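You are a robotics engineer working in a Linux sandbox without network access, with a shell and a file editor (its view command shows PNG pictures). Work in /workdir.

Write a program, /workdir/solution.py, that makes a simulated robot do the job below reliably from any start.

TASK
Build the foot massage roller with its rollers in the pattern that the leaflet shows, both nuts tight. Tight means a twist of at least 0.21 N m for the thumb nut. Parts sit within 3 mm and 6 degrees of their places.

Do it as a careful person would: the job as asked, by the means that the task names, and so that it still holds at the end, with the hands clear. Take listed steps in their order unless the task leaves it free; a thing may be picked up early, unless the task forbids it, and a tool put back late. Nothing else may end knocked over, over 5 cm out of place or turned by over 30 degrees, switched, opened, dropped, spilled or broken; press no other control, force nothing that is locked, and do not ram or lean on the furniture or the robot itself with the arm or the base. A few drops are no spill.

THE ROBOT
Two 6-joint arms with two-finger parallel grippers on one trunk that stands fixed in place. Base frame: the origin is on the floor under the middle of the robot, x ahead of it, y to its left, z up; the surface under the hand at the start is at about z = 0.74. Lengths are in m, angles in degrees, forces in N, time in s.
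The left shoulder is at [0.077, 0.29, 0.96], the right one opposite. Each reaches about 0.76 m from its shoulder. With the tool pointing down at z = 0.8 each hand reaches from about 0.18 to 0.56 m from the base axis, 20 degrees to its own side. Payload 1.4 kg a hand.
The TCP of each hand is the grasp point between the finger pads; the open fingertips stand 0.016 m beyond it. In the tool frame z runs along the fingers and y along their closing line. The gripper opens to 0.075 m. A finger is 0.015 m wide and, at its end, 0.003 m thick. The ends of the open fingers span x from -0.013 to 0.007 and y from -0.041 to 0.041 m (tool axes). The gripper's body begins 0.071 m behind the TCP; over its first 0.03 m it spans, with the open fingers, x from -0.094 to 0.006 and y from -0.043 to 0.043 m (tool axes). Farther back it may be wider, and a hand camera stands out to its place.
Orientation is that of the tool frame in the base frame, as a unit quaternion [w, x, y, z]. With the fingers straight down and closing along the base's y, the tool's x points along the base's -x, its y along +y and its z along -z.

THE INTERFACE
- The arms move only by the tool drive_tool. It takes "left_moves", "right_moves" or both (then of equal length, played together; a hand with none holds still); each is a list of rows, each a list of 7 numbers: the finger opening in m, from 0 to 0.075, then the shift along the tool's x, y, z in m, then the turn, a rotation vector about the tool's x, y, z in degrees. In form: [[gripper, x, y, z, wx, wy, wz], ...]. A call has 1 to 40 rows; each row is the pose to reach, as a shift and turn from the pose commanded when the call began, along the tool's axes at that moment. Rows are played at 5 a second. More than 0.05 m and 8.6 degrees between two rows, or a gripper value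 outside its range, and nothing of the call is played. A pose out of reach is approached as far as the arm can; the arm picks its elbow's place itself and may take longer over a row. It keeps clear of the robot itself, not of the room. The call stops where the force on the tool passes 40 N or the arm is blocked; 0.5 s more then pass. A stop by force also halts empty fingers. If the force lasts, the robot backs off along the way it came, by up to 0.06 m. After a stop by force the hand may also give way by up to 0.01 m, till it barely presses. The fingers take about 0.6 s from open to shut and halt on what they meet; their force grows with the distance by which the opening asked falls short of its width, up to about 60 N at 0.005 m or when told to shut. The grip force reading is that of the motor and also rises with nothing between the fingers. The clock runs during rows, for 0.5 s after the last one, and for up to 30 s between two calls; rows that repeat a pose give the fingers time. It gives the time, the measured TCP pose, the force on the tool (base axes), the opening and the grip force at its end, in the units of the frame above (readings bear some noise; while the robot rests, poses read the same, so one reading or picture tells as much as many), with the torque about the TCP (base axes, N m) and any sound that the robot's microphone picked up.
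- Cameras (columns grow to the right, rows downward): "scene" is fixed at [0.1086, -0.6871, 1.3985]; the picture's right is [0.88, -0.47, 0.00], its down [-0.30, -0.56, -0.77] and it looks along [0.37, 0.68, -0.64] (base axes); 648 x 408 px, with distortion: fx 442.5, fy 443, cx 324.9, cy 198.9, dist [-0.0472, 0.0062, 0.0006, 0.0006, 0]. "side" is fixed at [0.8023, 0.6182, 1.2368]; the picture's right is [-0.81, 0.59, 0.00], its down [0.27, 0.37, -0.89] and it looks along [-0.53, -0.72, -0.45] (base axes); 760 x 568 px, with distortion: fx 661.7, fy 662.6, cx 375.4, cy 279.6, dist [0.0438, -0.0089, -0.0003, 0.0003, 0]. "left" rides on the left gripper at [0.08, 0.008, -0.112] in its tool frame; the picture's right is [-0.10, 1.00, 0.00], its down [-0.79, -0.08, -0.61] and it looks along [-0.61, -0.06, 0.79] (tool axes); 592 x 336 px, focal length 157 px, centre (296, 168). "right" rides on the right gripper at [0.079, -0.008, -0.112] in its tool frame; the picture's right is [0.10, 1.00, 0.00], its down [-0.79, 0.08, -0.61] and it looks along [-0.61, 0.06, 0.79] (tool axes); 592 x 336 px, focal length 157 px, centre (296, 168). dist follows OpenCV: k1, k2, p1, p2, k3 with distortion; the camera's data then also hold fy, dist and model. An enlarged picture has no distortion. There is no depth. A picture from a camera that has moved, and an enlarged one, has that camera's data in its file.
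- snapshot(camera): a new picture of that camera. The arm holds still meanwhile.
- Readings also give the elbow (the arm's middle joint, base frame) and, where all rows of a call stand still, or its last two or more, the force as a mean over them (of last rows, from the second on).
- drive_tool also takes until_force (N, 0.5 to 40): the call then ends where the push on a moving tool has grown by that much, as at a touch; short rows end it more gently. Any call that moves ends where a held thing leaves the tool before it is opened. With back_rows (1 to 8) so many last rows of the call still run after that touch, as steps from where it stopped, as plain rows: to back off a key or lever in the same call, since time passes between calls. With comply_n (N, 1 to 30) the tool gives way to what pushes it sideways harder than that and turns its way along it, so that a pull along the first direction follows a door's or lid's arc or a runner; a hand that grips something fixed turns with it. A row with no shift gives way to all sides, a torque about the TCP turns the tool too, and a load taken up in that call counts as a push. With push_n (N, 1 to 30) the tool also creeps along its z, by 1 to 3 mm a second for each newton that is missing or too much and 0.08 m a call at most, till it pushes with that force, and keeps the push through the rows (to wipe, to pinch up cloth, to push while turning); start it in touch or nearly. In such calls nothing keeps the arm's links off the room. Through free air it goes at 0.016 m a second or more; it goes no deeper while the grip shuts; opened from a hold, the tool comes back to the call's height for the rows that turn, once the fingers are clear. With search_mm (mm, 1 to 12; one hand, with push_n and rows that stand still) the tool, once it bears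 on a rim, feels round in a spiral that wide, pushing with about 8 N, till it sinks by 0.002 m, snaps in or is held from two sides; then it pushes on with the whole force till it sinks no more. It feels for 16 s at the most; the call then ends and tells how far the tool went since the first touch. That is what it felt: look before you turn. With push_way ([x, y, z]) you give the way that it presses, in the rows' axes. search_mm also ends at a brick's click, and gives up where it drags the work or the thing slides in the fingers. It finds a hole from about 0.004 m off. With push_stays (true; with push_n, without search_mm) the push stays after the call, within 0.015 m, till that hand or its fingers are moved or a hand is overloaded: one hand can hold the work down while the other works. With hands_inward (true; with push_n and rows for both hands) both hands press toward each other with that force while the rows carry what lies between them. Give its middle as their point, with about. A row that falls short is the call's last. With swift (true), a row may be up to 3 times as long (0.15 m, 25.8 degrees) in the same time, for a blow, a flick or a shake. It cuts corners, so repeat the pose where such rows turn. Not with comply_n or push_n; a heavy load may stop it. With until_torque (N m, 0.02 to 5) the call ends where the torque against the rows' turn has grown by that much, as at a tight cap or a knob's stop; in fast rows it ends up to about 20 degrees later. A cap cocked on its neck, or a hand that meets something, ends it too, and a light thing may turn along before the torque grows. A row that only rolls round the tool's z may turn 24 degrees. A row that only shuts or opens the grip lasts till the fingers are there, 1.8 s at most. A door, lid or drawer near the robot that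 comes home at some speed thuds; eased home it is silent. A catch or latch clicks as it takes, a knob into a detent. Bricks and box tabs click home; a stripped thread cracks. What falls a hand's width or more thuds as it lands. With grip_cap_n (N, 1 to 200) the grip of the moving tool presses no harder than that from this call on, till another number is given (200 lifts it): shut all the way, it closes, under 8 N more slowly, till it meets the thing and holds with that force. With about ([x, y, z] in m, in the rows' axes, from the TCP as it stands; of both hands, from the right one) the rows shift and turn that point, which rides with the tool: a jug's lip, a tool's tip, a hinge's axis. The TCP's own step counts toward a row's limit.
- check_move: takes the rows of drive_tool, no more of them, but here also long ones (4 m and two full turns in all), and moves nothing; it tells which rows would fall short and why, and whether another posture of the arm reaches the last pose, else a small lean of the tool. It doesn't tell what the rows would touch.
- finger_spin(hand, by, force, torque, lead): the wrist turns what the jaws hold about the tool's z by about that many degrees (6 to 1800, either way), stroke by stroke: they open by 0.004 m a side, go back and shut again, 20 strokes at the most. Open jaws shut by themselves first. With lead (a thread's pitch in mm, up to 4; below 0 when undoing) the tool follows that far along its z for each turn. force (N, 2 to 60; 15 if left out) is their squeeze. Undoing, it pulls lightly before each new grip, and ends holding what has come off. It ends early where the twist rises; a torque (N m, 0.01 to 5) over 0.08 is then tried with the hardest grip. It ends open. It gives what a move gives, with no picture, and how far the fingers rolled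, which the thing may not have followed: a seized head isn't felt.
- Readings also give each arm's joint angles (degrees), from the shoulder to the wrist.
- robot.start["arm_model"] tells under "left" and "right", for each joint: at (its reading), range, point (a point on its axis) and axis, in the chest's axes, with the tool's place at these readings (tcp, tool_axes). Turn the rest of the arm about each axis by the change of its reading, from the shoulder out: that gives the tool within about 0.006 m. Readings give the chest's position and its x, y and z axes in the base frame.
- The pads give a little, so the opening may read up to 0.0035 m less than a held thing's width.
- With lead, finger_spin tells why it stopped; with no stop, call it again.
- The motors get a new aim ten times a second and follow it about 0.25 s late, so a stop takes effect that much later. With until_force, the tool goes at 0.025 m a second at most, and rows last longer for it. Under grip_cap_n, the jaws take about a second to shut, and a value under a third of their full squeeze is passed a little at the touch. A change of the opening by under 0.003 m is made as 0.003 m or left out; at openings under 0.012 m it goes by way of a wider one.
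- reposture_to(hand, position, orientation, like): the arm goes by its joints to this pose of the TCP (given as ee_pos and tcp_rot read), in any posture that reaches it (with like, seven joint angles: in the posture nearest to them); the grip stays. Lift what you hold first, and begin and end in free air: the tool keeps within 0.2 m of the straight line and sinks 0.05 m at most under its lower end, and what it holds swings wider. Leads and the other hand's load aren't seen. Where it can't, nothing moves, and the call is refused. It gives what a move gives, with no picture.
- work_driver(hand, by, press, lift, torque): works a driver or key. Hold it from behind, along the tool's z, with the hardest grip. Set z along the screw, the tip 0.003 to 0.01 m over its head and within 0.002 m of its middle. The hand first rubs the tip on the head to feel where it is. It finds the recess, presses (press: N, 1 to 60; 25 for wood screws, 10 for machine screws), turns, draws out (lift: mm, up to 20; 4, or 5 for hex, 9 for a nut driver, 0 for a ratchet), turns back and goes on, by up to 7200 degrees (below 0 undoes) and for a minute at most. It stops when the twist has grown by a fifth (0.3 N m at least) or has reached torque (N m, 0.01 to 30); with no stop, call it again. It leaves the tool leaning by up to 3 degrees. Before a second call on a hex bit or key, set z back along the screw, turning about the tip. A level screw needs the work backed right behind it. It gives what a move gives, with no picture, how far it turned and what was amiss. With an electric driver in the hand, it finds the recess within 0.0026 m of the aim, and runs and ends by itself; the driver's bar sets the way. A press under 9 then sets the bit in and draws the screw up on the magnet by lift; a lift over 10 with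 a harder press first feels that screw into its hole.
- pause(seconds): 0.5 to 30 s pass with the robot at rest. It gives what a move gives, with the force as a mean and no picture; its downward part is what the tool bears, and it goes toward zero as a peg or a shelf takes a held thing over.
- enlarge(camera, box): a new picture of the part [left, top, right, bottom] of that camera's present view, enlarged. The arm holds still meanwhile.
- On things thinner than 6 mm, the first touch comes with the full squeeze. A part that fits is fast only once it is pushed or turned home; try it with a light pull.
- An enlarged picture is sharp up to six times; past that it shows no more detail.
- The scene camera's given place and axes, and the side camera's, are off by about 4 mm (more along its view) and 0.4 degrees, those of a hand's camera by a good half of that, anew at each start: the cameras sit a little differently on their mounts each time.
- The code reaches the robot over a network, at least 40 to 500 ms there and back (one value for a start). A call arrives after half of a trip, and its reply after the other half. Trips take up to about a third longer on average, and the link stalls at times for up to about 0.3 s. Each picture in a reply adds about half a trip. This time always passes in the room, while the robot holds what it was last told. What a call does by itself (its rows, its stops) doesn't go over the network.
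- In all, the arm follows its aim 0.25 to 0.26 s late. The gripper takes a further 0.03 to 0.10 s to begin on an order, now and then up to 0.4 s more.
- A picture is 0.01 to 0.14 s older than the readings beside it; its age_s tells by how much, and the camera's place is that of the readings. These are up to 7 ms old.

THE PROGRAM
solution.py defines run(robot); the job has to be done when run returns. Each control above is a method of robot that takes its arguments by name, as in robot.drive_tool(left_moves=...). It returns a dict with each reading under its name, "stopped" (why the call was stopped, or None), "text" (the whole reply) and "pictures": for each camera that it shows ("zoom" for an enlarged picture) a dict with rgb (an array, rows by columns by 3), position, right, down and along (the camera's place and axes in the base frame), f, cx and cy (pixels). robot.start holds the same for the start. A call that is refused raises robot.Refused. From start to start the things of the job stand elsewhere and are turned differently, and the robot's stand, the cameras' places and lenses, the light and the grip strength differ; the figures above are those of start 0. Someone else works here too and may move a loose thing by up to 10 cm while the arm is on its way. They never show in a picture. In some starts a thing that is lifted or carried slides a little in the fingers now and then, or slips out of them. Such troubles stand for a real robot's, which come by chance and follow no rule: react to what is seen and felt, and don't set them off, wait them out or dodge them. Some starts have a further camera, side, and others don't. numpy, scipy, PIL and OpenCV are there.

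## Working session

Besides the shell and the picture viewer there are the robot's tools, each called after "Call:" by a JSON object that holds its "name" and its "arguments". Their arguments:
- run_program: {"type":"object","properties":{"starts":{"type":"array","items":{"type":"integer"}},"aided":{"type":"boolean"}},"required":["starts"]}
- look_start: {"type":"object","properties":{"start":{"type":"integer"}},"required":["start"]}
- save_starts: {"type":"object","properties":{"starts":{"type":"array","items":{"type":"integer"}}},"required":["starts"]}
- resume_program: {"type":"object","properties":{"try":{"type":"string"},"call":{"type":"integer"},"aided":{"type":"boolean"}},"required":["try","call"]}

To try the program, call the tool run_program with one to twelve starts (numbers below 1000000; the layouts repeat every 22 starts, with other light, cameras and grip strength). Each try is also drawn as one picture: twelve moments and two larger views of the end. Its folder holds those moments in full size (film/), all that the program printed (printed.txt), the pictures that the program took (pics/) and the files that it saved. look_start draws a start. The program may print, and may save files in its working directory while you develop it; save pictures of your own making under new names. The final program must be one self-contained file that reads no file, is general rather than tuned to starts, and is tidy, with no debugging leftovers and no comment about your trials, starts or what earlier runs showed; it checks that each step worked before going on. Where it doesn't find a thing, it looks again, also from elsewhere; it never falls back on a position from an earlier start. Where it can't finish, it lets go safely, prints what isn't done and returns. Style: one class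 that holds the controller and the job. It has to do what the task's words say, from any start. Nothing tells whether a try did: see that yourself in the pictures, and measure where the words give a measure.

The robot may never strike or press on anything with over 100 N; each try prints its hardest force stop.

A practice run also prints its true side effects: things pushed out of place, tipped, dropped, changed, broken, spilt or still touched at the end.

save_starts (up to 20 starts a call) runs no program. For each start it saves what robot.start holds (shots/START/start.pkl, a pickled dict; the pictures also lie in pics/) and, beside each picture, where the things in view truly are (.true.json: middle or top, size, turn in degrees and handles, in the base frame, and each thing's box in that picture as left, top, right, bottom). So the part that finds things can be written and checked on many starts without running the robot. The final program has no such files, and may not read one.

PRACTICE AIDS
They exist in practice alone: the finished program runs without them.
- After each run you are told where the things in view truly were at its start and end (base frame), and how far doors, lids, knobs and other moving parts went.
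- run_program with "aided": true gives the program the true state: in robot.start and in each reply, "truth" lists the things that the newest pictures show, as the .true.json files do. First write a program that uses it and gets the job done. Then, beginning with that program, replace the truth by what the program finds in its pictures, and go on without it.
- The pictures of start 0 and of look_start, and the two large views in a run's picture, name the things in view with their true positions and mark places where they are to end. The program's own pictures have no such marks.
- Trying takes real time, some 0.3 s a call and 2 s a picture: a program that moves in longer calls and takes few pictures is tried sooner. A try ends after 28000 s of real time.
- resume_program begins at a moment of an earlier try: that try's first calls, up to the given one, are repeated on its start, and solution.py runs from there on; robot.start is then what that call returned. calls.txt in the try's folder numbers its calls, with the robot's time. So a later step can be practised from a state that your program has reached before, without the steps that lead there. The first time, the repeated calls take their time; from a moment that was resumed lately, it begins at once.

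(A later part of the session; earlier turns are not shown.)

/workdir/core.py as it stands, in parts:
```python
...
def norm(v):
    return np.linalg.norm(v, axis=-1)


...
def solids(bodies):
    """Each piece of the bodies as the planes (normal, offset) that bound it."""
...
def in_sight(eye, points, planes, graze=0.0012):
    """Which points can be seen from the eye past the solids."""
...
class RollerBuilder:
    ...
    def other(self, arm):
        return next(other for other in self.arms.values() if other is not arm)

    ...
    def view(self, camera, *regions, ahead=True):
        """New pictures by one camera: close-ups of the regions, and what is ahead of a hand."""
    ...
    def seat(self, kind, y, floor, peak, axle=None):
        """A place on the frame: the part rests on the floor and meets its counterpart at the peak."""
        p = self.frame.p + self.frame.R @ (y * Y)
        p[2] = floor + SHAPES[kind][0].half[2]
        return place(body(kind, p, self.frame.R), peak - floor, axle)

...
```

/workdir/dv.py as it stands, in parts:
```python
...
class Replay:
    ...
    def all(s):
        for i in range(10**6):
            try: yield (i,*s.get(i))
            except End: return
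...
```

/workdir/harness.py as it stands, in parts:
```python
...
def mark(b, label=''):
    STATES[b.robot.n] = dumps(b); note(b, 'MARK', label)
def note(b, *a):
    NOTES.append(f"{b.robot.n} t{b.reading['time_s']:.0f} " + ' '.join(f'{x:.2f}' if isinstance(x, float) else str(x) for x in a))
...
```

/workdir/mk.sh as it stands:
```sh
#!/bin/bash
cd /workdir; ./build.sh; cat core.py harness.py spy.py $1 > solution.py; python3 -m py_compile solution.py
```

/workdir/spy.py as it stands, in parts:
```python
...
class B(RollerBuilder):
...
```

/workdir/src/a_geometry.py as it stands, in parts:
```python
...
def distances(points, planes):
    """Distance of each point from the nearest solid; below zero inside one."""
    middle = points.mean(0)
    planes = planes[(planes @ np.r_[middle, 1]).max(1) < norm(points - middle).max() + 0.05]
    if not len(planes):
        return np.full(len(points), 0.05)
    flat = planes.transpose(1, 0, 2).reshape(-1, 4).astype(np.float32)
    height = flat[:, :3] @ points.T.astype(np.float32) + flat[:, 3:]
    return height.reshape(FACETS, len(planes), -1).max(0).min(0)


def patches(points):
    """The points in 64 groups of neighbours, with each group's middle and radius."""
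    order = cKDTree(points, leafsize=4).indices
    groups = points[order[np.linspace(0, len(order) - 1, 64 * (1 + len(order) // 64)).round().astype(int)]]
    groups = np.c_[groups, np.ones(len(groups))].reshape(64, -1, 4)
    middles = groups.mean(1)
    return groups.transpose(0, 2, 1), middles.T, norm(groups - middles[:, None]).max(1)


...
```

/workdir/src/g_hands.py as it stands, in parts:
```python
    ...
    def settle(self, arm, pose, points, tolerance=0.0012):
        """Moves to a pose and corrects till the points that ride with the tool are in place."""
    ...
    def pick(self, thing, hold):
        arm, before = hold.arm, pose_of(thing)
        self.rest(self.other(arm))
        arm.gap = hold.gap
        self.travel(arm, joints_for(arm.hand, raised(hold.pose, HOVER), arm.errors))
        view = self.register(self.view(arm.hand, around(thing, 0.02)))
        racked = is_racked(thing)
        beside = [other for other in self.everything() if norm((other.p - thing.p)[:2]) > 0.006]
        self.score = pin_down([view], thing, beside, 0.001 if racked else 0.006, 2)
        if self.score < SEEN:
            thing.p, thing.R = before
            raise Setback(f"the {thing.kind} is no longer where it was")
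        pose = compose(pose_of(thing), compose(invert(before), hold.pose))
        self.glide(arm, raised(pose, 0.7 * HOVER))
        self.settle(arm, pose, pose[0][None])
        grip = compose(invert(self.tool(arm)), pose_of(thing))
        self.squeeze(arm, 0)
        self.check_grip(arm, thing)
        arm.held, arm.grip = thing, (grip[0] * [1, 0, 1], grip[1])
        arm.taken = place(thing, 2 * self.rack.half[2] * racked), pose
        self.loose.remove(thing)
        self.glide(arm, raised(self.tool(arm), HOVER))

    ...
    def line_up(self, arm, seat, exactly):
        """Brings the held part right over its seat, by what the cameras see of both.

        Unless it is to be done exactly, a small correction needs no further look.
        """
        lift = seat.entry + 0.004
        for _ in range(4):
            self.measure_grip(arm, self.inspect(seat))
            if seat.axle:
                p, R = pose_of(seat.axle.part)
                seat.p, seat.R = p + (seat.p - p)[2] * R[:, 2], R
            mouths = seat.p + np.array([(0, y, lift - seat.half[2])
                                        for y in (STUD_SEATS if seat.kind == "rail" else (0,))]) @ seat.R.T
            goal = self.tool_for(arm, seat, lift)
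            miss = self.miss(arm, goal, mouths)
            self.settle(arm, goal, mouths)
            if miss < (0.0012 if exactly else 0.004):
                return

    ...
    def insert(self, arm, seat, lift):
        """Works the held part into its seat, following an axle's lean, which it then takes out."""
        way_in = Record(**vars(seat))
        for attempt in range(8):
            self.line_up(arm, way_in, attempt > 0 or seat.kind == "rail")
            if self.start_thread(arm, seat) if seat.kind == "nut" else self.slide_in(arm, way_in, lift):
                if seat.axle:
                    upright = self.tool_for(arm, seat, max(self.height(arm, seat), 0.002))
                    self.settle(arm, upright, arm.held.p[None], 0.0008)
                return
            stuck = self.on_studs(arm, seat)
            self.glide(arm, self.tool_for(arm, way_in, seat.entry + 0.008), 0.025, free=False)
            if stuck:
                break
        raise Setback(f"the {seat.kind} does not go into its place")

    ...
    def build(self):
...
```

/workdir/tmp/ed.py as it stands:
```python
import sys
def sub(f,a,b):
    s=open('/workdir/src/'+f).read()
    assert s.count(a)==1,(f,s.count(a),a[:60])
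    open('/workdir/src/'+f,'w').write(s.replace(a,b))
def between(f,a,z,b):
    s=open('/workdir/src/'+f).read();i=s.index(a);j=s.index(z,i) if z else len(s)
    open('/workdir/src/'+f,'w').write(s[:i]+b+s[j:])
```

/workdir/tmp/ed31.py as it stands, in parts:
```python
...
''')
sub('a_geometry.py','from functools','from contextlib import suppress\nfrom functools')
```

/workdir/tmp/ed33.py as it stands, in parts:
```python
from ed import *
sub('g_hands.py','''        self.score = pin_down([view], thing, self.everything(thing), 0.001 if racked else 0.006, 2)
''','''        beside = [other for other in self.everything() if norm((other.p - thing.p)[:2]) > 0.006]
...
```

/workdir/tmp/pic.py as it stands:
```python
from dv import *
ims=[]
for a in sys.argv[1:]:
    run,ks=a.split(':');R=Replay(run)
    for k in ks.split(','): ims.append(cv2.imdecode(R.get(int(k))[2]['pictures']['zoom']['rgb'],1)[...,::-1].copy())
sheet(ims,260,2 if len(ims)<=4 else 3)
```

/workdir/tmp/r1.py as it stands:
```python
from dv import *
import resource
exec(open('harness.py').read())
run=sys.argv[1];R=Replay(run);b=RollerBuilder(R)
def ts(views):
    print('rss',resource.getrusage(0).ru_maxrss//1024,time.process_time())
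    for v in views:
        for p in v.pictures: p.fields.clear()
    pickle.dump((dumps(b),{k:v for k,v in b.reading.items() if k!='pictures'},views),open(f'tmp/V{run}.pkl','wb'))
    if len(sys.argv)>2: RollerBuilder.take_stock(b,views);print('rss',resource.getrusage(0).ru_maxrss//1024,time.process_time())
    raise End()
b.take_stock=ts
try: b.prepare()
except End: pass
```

```bash
cd /workdir; grep -v -E "seen|MARK" runs/031_start26/notes.txt | cut -c1-130 | sed 's/  */ /g' | head -90
```

```text
43 t1074 part ribbed True 0.64 0.84 609 [-2.73 -0.14 0.82 0.08 0.09 0. ]
43 t1074 choose 12 ribbed up [-0. 0.05 0.08] left (30, 0.008, 0) 3.26 4.48 0.02 -20
46 t1083 pick 0.24 36.30 
46 t1083 SETBACK the ribbed is no longer where it was
55 t1100 reg left 0.61 0.87 0.86 8.35
89 t1141 part ribbed True 0.63 0.82 604 [-2.76 -0.16 0.8 -0.07 0.1 0. ]
89 t1141 stock True 3 3
89 t1141 part fluted True 0.73 0.91 475 [ 0.79 0.11 0.43 0.37 0.06 -0. ]
89 t1141 part fluted True 0.74 0.90 478 [-0.93 -0.46 0.43 0.06 0.03 -0. ]
89 t1141 part ribbed True 0.67 0.86 615 [-0.4 -0.05 0.81 0.57 0.07 0. ]
89 t1141 choose 16 rail up [-0.11 -0.01 -0.01] left (20, 0.008, 0) 3.05 2.19 0.00 -91
97 t1158 settle 10.36 4 0.25
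99 t1162 pick 0.90 43.30 [ 0.24 0.32 0.11 -0. 0. -0.04]
105 t1168 settle 2.61 1 0.97
112 t1175 settle 1.23 3 0.86
118 t1180 settle 1.44 2 1.03
122 t1180 settle 0.60 0 0.60
124 t1186 lower 17.50 False pushed off [-0.43 -0.92 24.83] lag [-0.59 -0.52 7.38 -0.01 0.09 -0.03] [0.4, -0.6, 5.5] 43.30
137 t1197 settle 3.23 4 0.71
141 t1197 settle 1.05 0 1.05
143 t1203 lower 17.50 False pushed off [-0.3 1.89 25.58] lag [-0.74 1.01 8.13 0.03 -0.06 0.14] [-0.2, 0.0, 6.4] 43.30
153 t1210 settle 1.23 1 1.08
157 t1210 settle 0.73 0 0.73
158 t1215 lower 17.50 True off [-0.47 0.24 17.41] lag [-0.91 0.57 -0.03 0.07 0.14 0.08] [-0.5, 0.4, 0.5] 43.30
160 t1218 lower 0.00 False pushed off [ 0.23 -0.88 7.67] lag [ 0.7 -1.13 7.71 -0.26 -0.53 -0.08] [-1.4, 1.2, 5.3] 43.30
167 t1240 NOTE relax True
172 t1244 NOTE search 8.92 11.58
174 t1248 lower 0.00 False pushed off [1.22 0.15 9.42] lag [ 0.39 -0.62 9.46 -0.27 -0.29 -0.05] [1.1, -1.0, 8.8] 43.30
177 t1267 NOTE relax True
182 t1271 NOTE search 9.42 11.27
184 t1274 lower 0.00 False pushed off [ 1.51 0.83 10.49] lag [ 0.7 -0.67 10.56 -0.04 -0.61 -0.05] [0.1, 0.3, 9.4] 43.30
185 t1276 SETBACK the rail does not go into its place
234 t1344 part rail False 0.13 0.31 1895 [-0.9 2.35 0.41 0.01 -0.15 -0.19]
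234 t1344 stock True 3 3
234 t1344 part ribbed True 0.63 0.84 591 [-1.54 0.09 0.74 -0.19 0.11 0. ]
234 t1344 choose 12 ribbed up [-0. 0.05 0.08] left (20, 0.008, 0) 3.06 3.84 0.00 -70
242 t1362 settle 9.40 4 0.74
244 t1365 pick 0.54 26.50 [-0.23 0.67 -0.01 -0. -0. 0. ]
250 t1370 settle 1.80 1 0.40
251 t1372 lower 36.00 True off [-1.03 -0.5 35.11] lag [-0.21 -0.24 -0.83 -0.09 0.04 -0.01] [-0.4, 0.7, 0.6] 26.50
252 t1374 lower 11.00 True off [-1.08 -0.62 10.33] lag [-0.53 -0.1 -0.59 -0.02 -0.03 -0.01] [-0.1, 0.0, 0.8] 26.50
253 t1376 lower 0.00 True off [-1.28 -0.5 0.13] lag [-0.36 0.1 0.22 -0.08 -0.13 0. ] [-0.4, 0.5, 2.2] 26.50
256 t1379 settle 3.44 3 0.32
262 t1382 part ribbed True 0.64 0.90 147 [-0.58 -0.99 0.62 -0.33 0.41 0. ]
262 t1382 part fluted True 0.70 0.87 461 [ 0.85 0.09 0.39 0.13 0.07 -0. ]
262 t1382 part fluted True 0.74 0.89 471 [-0.51 -0.21 0.38 0.03 0.01 0. ]
262 t1382 part ribbed True 0.66 0.85 602 [-0.52 0.02 0.72 0.29 0.2 -0. ]
262 t1382 choose 16 rail up [-0.11 -0.01 -0.01] left (20, 0.008, 0) 3.08 2.19 0.00 -91
267 t1392 settle 10.28 1 1.03
269 t1395 pick 0.90 43.30 [ 0.3 -0.07 0.1 -0. 0. 0.1 ]
278 t1406 settle 5.17 4 0.32
282 t1406 settle 0.34 0 0.34
284 t1412 lower 17.50 False pushed off [ 0.47 -1.08 25.53] lag [ 0.38 -1.28 8.04 -0.25 -0.22 -0.13] [1.7, -0.3, 8.6] 43.30
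297 t1423 settle 1.65 4 0.50
301 t1423 settle 0.87 0 0.87
302 t1427 lower 17.50 True off [-0.85 -0.86 18.02] lag [-0.35 -0.4 0.58 0.04 -0.17 -0.09] [-0.9, 0.1, 0.2] 43.30
303 t1429 lower 0.00 True off [-0.36 -1.35 1.54] lag [ 0.59 -0.54 1.59 -0.05 -0.14 -0.13] [-0.6, -0.1, 1.8] 43.30
306 t1432 reg left 0.56 0.52 0.51 0.46
309 t1432 part rail True 0.80 0.95 530 [ 0.05 -0.09 0.32 0.06 -0.32 -0.02]
309 t1432 choose 17 nut up [ 0.03 -0.31 -0.01] right (40, 0.008, 0) 3.18 4.30 0.00 90
316 t1447 settle 10.94 2 0.84
318 t1450 pick 0.80 28.60 [ 1.08 0.83 -0.02 -0. 0. -0. ]
326 t1461 settle 8.16 3 0.83
330 t1461 settle 0.58 0 0.58
332 t1467 lower 2.50 False pushed off [ 0.33 -0.03 7.62] lag [ 0.49 0.31 5.09 0.23 0.22 -0.08] [4.7, 3.7, 6.5] 28.60
343 t1478 part nut True 0.58 0.73 133 [ 0.28 -0.12 7.86 -0.39 -0.05 0. ]
343 t1478 stroke left 22 20
349 t1487 part nut True 0.73 0.83 156 [ 0.15 -0.22 7.98 -0.11 0.18 -0. ]
351 t1494 settle 0.89 0 0.89
358 t1504 part nut True 0.71 0.78 123 [ 0.56 0.75 7.18 -0.32 0.09 -0. ]
359 t1512 settle 0.19 0 0.19
366 t1524 part nut True 0.73 0.85 124 [ 0.2 0.75 6.67 -0.33 0.03 0. ]
367 t1531 settle 0.67 0 0.67
374 t1542 part nut True 0.71 0.81 124 [ 0.02 0.61 6.16 -0.24 0.01 -0. ]
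375 t1549 settle 0.51 0 0.51
382 t1561 part nut True 0.71 0.83 122 [-0.44 0.65 5.64 -0.11 -0. 0. ]
383 t1569 settle 0.44 0 0.44
390 t1580 part nut True 0.72 0.84 123 [-0.03 0.55 5.05 -0.02 -0.1 0. ]
391 t1587 settle 1.06 0 1.06
398 t1598 part nut True 0.72 0.82 123 [ 0.14 0.41 4.37 -0.18 -0.06 -0. ]
400 t1607 settle 1.62 1 0.37
407 t1617 part nut True 0.73 0.84 122 [ 0.2 0.6 3.68 -0.15 -0.06 0. ]
408 t1624 settle 0.32 0 0.32
415 t1636 part nut True 0.73 0.81 124 [ 0.14 0.34 3.15 -0.16 -0.1 -0. ]
416 t1644 settle 0.39 0 0.39
423 t1656 part nut True 0.74 0.83 122 [ 0.18 0.49 2.53 -0.17 0.02 -0. ]
424 t1663 settle 0.95 0 0.95
431 t1676 part nut True 0.77 0.85 122 [ 0.25 0.6 1.89 -0.06 0.07 0. ]
432 t1683 settle 0.55 0 0.55
439 t1694 part nut True 0.76 0.81 123 [ 0.17 0.35 1.4 -0.15 -0.08 -0. ]
```

```bash
cd /workdir; ./py tmp/pic.py 031_start26:45,46,236,237; tail -12 runs/031_start26/notes.txt | cut -c1-130 | sed 's/  */ /g'
```

```text
415 t1636 part nut True 0.73 0.81 124 [ 0.14 0.34 3.15 -0.16 -0.1 -0. ]
416 t1644 settle 0.39 0 0.39
423 t1656 part nut True 0.74 0.83 122 [ 0.18 0.49 2.53 -0.17 0.02 -0. ]
424 t1663 settle 0.95 0 0.95
431 t1676 part nut True 0.77 0.85 122 [ 0.25 0.6 1.89 -0.06 0.07 0. ]
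432 t1683 settle 0.55 0 0.55
439 t1694 part nut True 0.76 0.81 123 [ 0.17 0.35 1.4 -0.15 -0.08 -0. ]
440 t1702 settle 0.73 0 0.73
447 t1714 part nut True 0.78 0.85 122 [ 0.16 0.45 0.8 -0.11 -0.02 0. ]
448 t1722 settle 0.66 0 0.66
456 t1734 twist 45 6 0.63
461 t1736 part nut True 0.69 0.77 117 [ 0.57 -0.04 0.74 0.21 0.47 0. ]
```

View /workdir/tmp/m0.png

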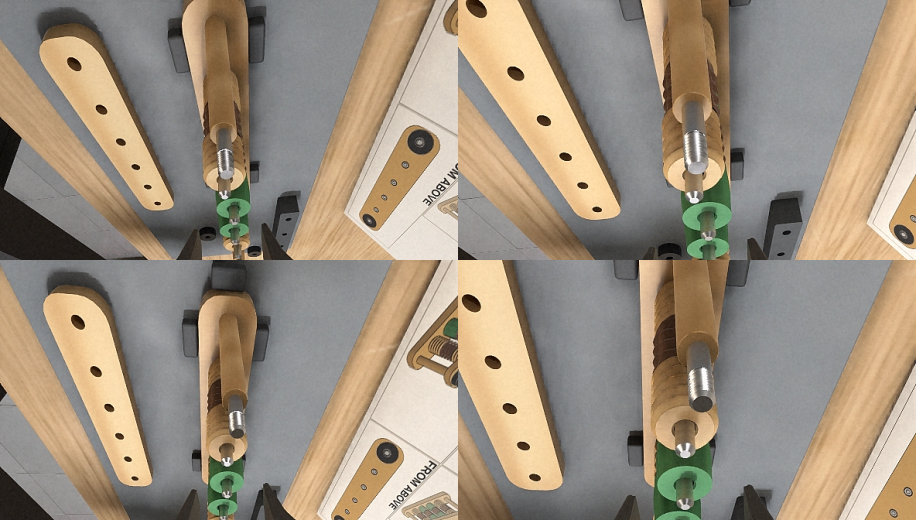

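```bash
cd /workdir/tmp; cat > ed34.py <<'E'
from ed import *
sub('g_hands.py','if norm((other.p - thing.p)[:2]) > 0.006]','if in_sight(view.p, thing.p[None], solids([other]))[0]]')
sub('g_hands.py','''            self.settle(arm, goal, mouths)
            if miss < (0.0012 if exactly else 0.004):''','''            self.settle(arm, goal, mouths, 0.0007 if exactly else 0.0012)
            if miss < (0.0015 if exactly else 0.004):''')
sub('g_hands.py','attempt > 0 or seat.kind == "rail")','attempt > 0 or seat.kind in ("axle", "rail"))')
E
python3 ed34.py; cd ..; cat > x3.py <<'E'
def main(robot):
    import resource
    if round(robot.start['left_ee_pos'][0] * 1e4) % 3 == 0: robot.start['pictures'].pop('side', None)
    b = B(robot); b.build()
    note(b, 'NOTE rss', resource.getrusage(0).ru_maxrss // 1024)
    if b.seats and all(s.part for s in b.seats): mark(b, 'DONE')
E
./mk.sh x3.py; ./py tmp/r1.py 029_start30 1; df -h /workdir | tail -1; du -sh runs; (setsid nohup bash -c 'for i in $(seq 1500); do echo $(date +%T) $(free -m | awk "/Mem/{print \$3,\$7}") $(pgrep -c python); sleep 10; done' > tmp/mem.txt 2>&1 &)
```

```text
rss 143 2.734575759
rss 487 27.907235323
/dev/vda        252G  7.1G   75G   9% /
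5.3G	runs
```

```bash
cd /workdir/tmp; cat > ed35.py <<'E'
from ed import *
between('a_geometry.py','''    if not len(planes):
        return np.full''','def patches','''    least = np.full(len(points), 0.05)
    for solid in planes:
        least = np.minimum(least, (solid[:, :3] @ points.T + solid[:, 3:]).max(0))
    return least


''')
sub('a_geometry.py','from the nearest solid; below zero inside one."""','from the nearest solid, up to 0.05; below zero inside one."""')
E
python3 ed35.py; cd ..; ./mk.sh x3.py; cat py; OMP_NUM_THREADS=1 PYTHONPATH=. python3 -m cProfile -s tottime tmp/r1.py 029_start30 1 | head -22
```

```text
#!/bin/bash
PYTHONPATH=$PYTHONPATH:/workdir exec python3 "$@"
         934 function calls (916 primitive calls) in 0.022 seconds

   Ordered by: internal time

   ncalls  tottime  percall  cumtime  percall filename:lineno(function)
        2    0.021    0.010    0.021    0.010 {built-in method builtins.compile}
     10/3    0.000    0.000    0.022    0.007 <frozen importlib._bootstrap>:480(_call_with_frames_removed)
        1    0.000    0.000    0.000    0.000 {built-in method _imp.create_dynamic}
       15    0.000    0.000    0.000    0.000 <frozen importlib._bootstrap_external>:1621(find_spec)
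        1    0.000    0.000    0.000    0.000 {built-in method posix.listdir}
       22    0.000    0.000    0.000    0.000 {built-in method posix.stat}
       74    0.000    0.000    0.000    0.000 <frozen importlib._bootstrap_external>:131(_path_join)
        4    0.000    0.000    0.000    0.000 {built-in method _io.open_code}
      4/1    0.000    0.000    0.022    0.022 <frozen importlib._bootstrap>:1349(_find_and_load)
        4    0.000    0.000    0.000    0.000 <frozen importlib._bootstrap>:1240(_find_spec)
        4    0.000    0.000    0.000    0.000 <frozen importlib._bootstrap>:304(acquire)
        4    0.000    0.000    0.000    0.000 <frozen importlib._bootstrap>:426(_get_module_lock)
        4    0.000    0.000    0.000    0.000 <frozen importlib._bootstrap_external>:1519(_get_spec)
        2    0.000    0.000    0.000    0.000 {method 'read' of '_io.BufferedReader' objects}
        2    0.000    0.000    0.021    0.010 <frozen importlib._bootstrap_external>:1090(get_code)
      152    0.000    0.000    0.000    0.000 {method 'rstrip' of 'str' objects}
        1    0.000    0.000    0.001    0.001 core.py:1(<module>)Traceback (most recent call last):
  File "<frozen runpy>", line 203, in _run_module_as_main
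  File "<frozen runpy>", line 88, in _run_code
    main()
    ~~~~^^
    runctx(code, globs, None, options.outfile, options.sort)
    ~~~~~~^^^^^^^^^^^^^^^^^^^^^^^^^^^^^^^^^^^^^^^^^^^^^^^^^^
    return _pyprofile._Utils(Profile).runctx(statement, globals, locals,
           ~~~~~~~~~~~~~~~~~~~~~~~~~~~~~~~~~^^^^^^^^^^^^^^^^^^^^^^^^^^^^
                                             filename, sort)
                                             ^^^^^^^^^^^^^^^
    prof.runctx(statement, globals, locals)
    ~~~~~~~~~~~^^^^^^^^^^^^^^^^^^^^^^^^^^^^
    exec(cmd, globals, locals)
    ~~~~^^^^^^^^^^^^^^^^^^^^^^
  File "tmp/r1.py", line 1, in <module>
    from dv import *
  File "/workdir/dv.py", line 1, in <module>
    from core import *
  File "/workdir/core.py", line 13, in <module>
    import cv2
ModuleNotFoundError: No module named 'cv2'
Exception ignored on flushing sys.stdout:
BrokenPipeError: [Errno 32] Broken pipe
```

```bash
cd /workdir; sed -i 's/if len(sys.argv)>2: RollerBuilder.take_stock(b,views);/if len(sys.argv)>2: import cProfile;cProfile.runctx("print(RollerBuilder.take_stock(b,views))",globals(),locals(),sort="tottime");/' tmp/r1.py; ./py tmp/r1.py 029_start30 1 > tmp/o1.txt; head -18 tmp/o1.txt | cut -c1-150; tail -1 tmp/o1.txt
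```

```text
rss 144 2.836045339
True
         6038152 function calls (6036502 primitive calls) in 26.546 seconds

   Ordered by: internal time

   ncalls  tottime  percall  cumtime  percall filename:lineno(function)
   214519    4.846    0.000    4.846    0.000 {method 'reduce' of 'numpy.ufunc' objects}
     3071    4.301    0.001    5.113    0.002 core.py:486(round_outline)
     9830    2.011    0.000    4.308    0.000 core.py:581(image_direction)
     7774    1.805    0.000    2.635    0.000 core.py:585(look_up)
      104    1.744    0.017   23.671    0.228 core.py:790(likeness)
    14876    1.733    0.000    1.733    0.000 core.py:563(project)
     6668    1.412    0.000   13.859    0.002 core.py:601(agreement)
     3603    1.224    0.000    1.964    0.001 core.py:436(in_sight)
     4842    0.796    0.000    2.154    0.000 core.py:503(flat_outline)
   119815    0.736    0.000    1.072    0.000 _index_tricks_impl.py:344(__getitem__)
    12055    0.720    0.000    0.727    0.000 _methods.py:98(_clip)
rss 277 30.167546362
```

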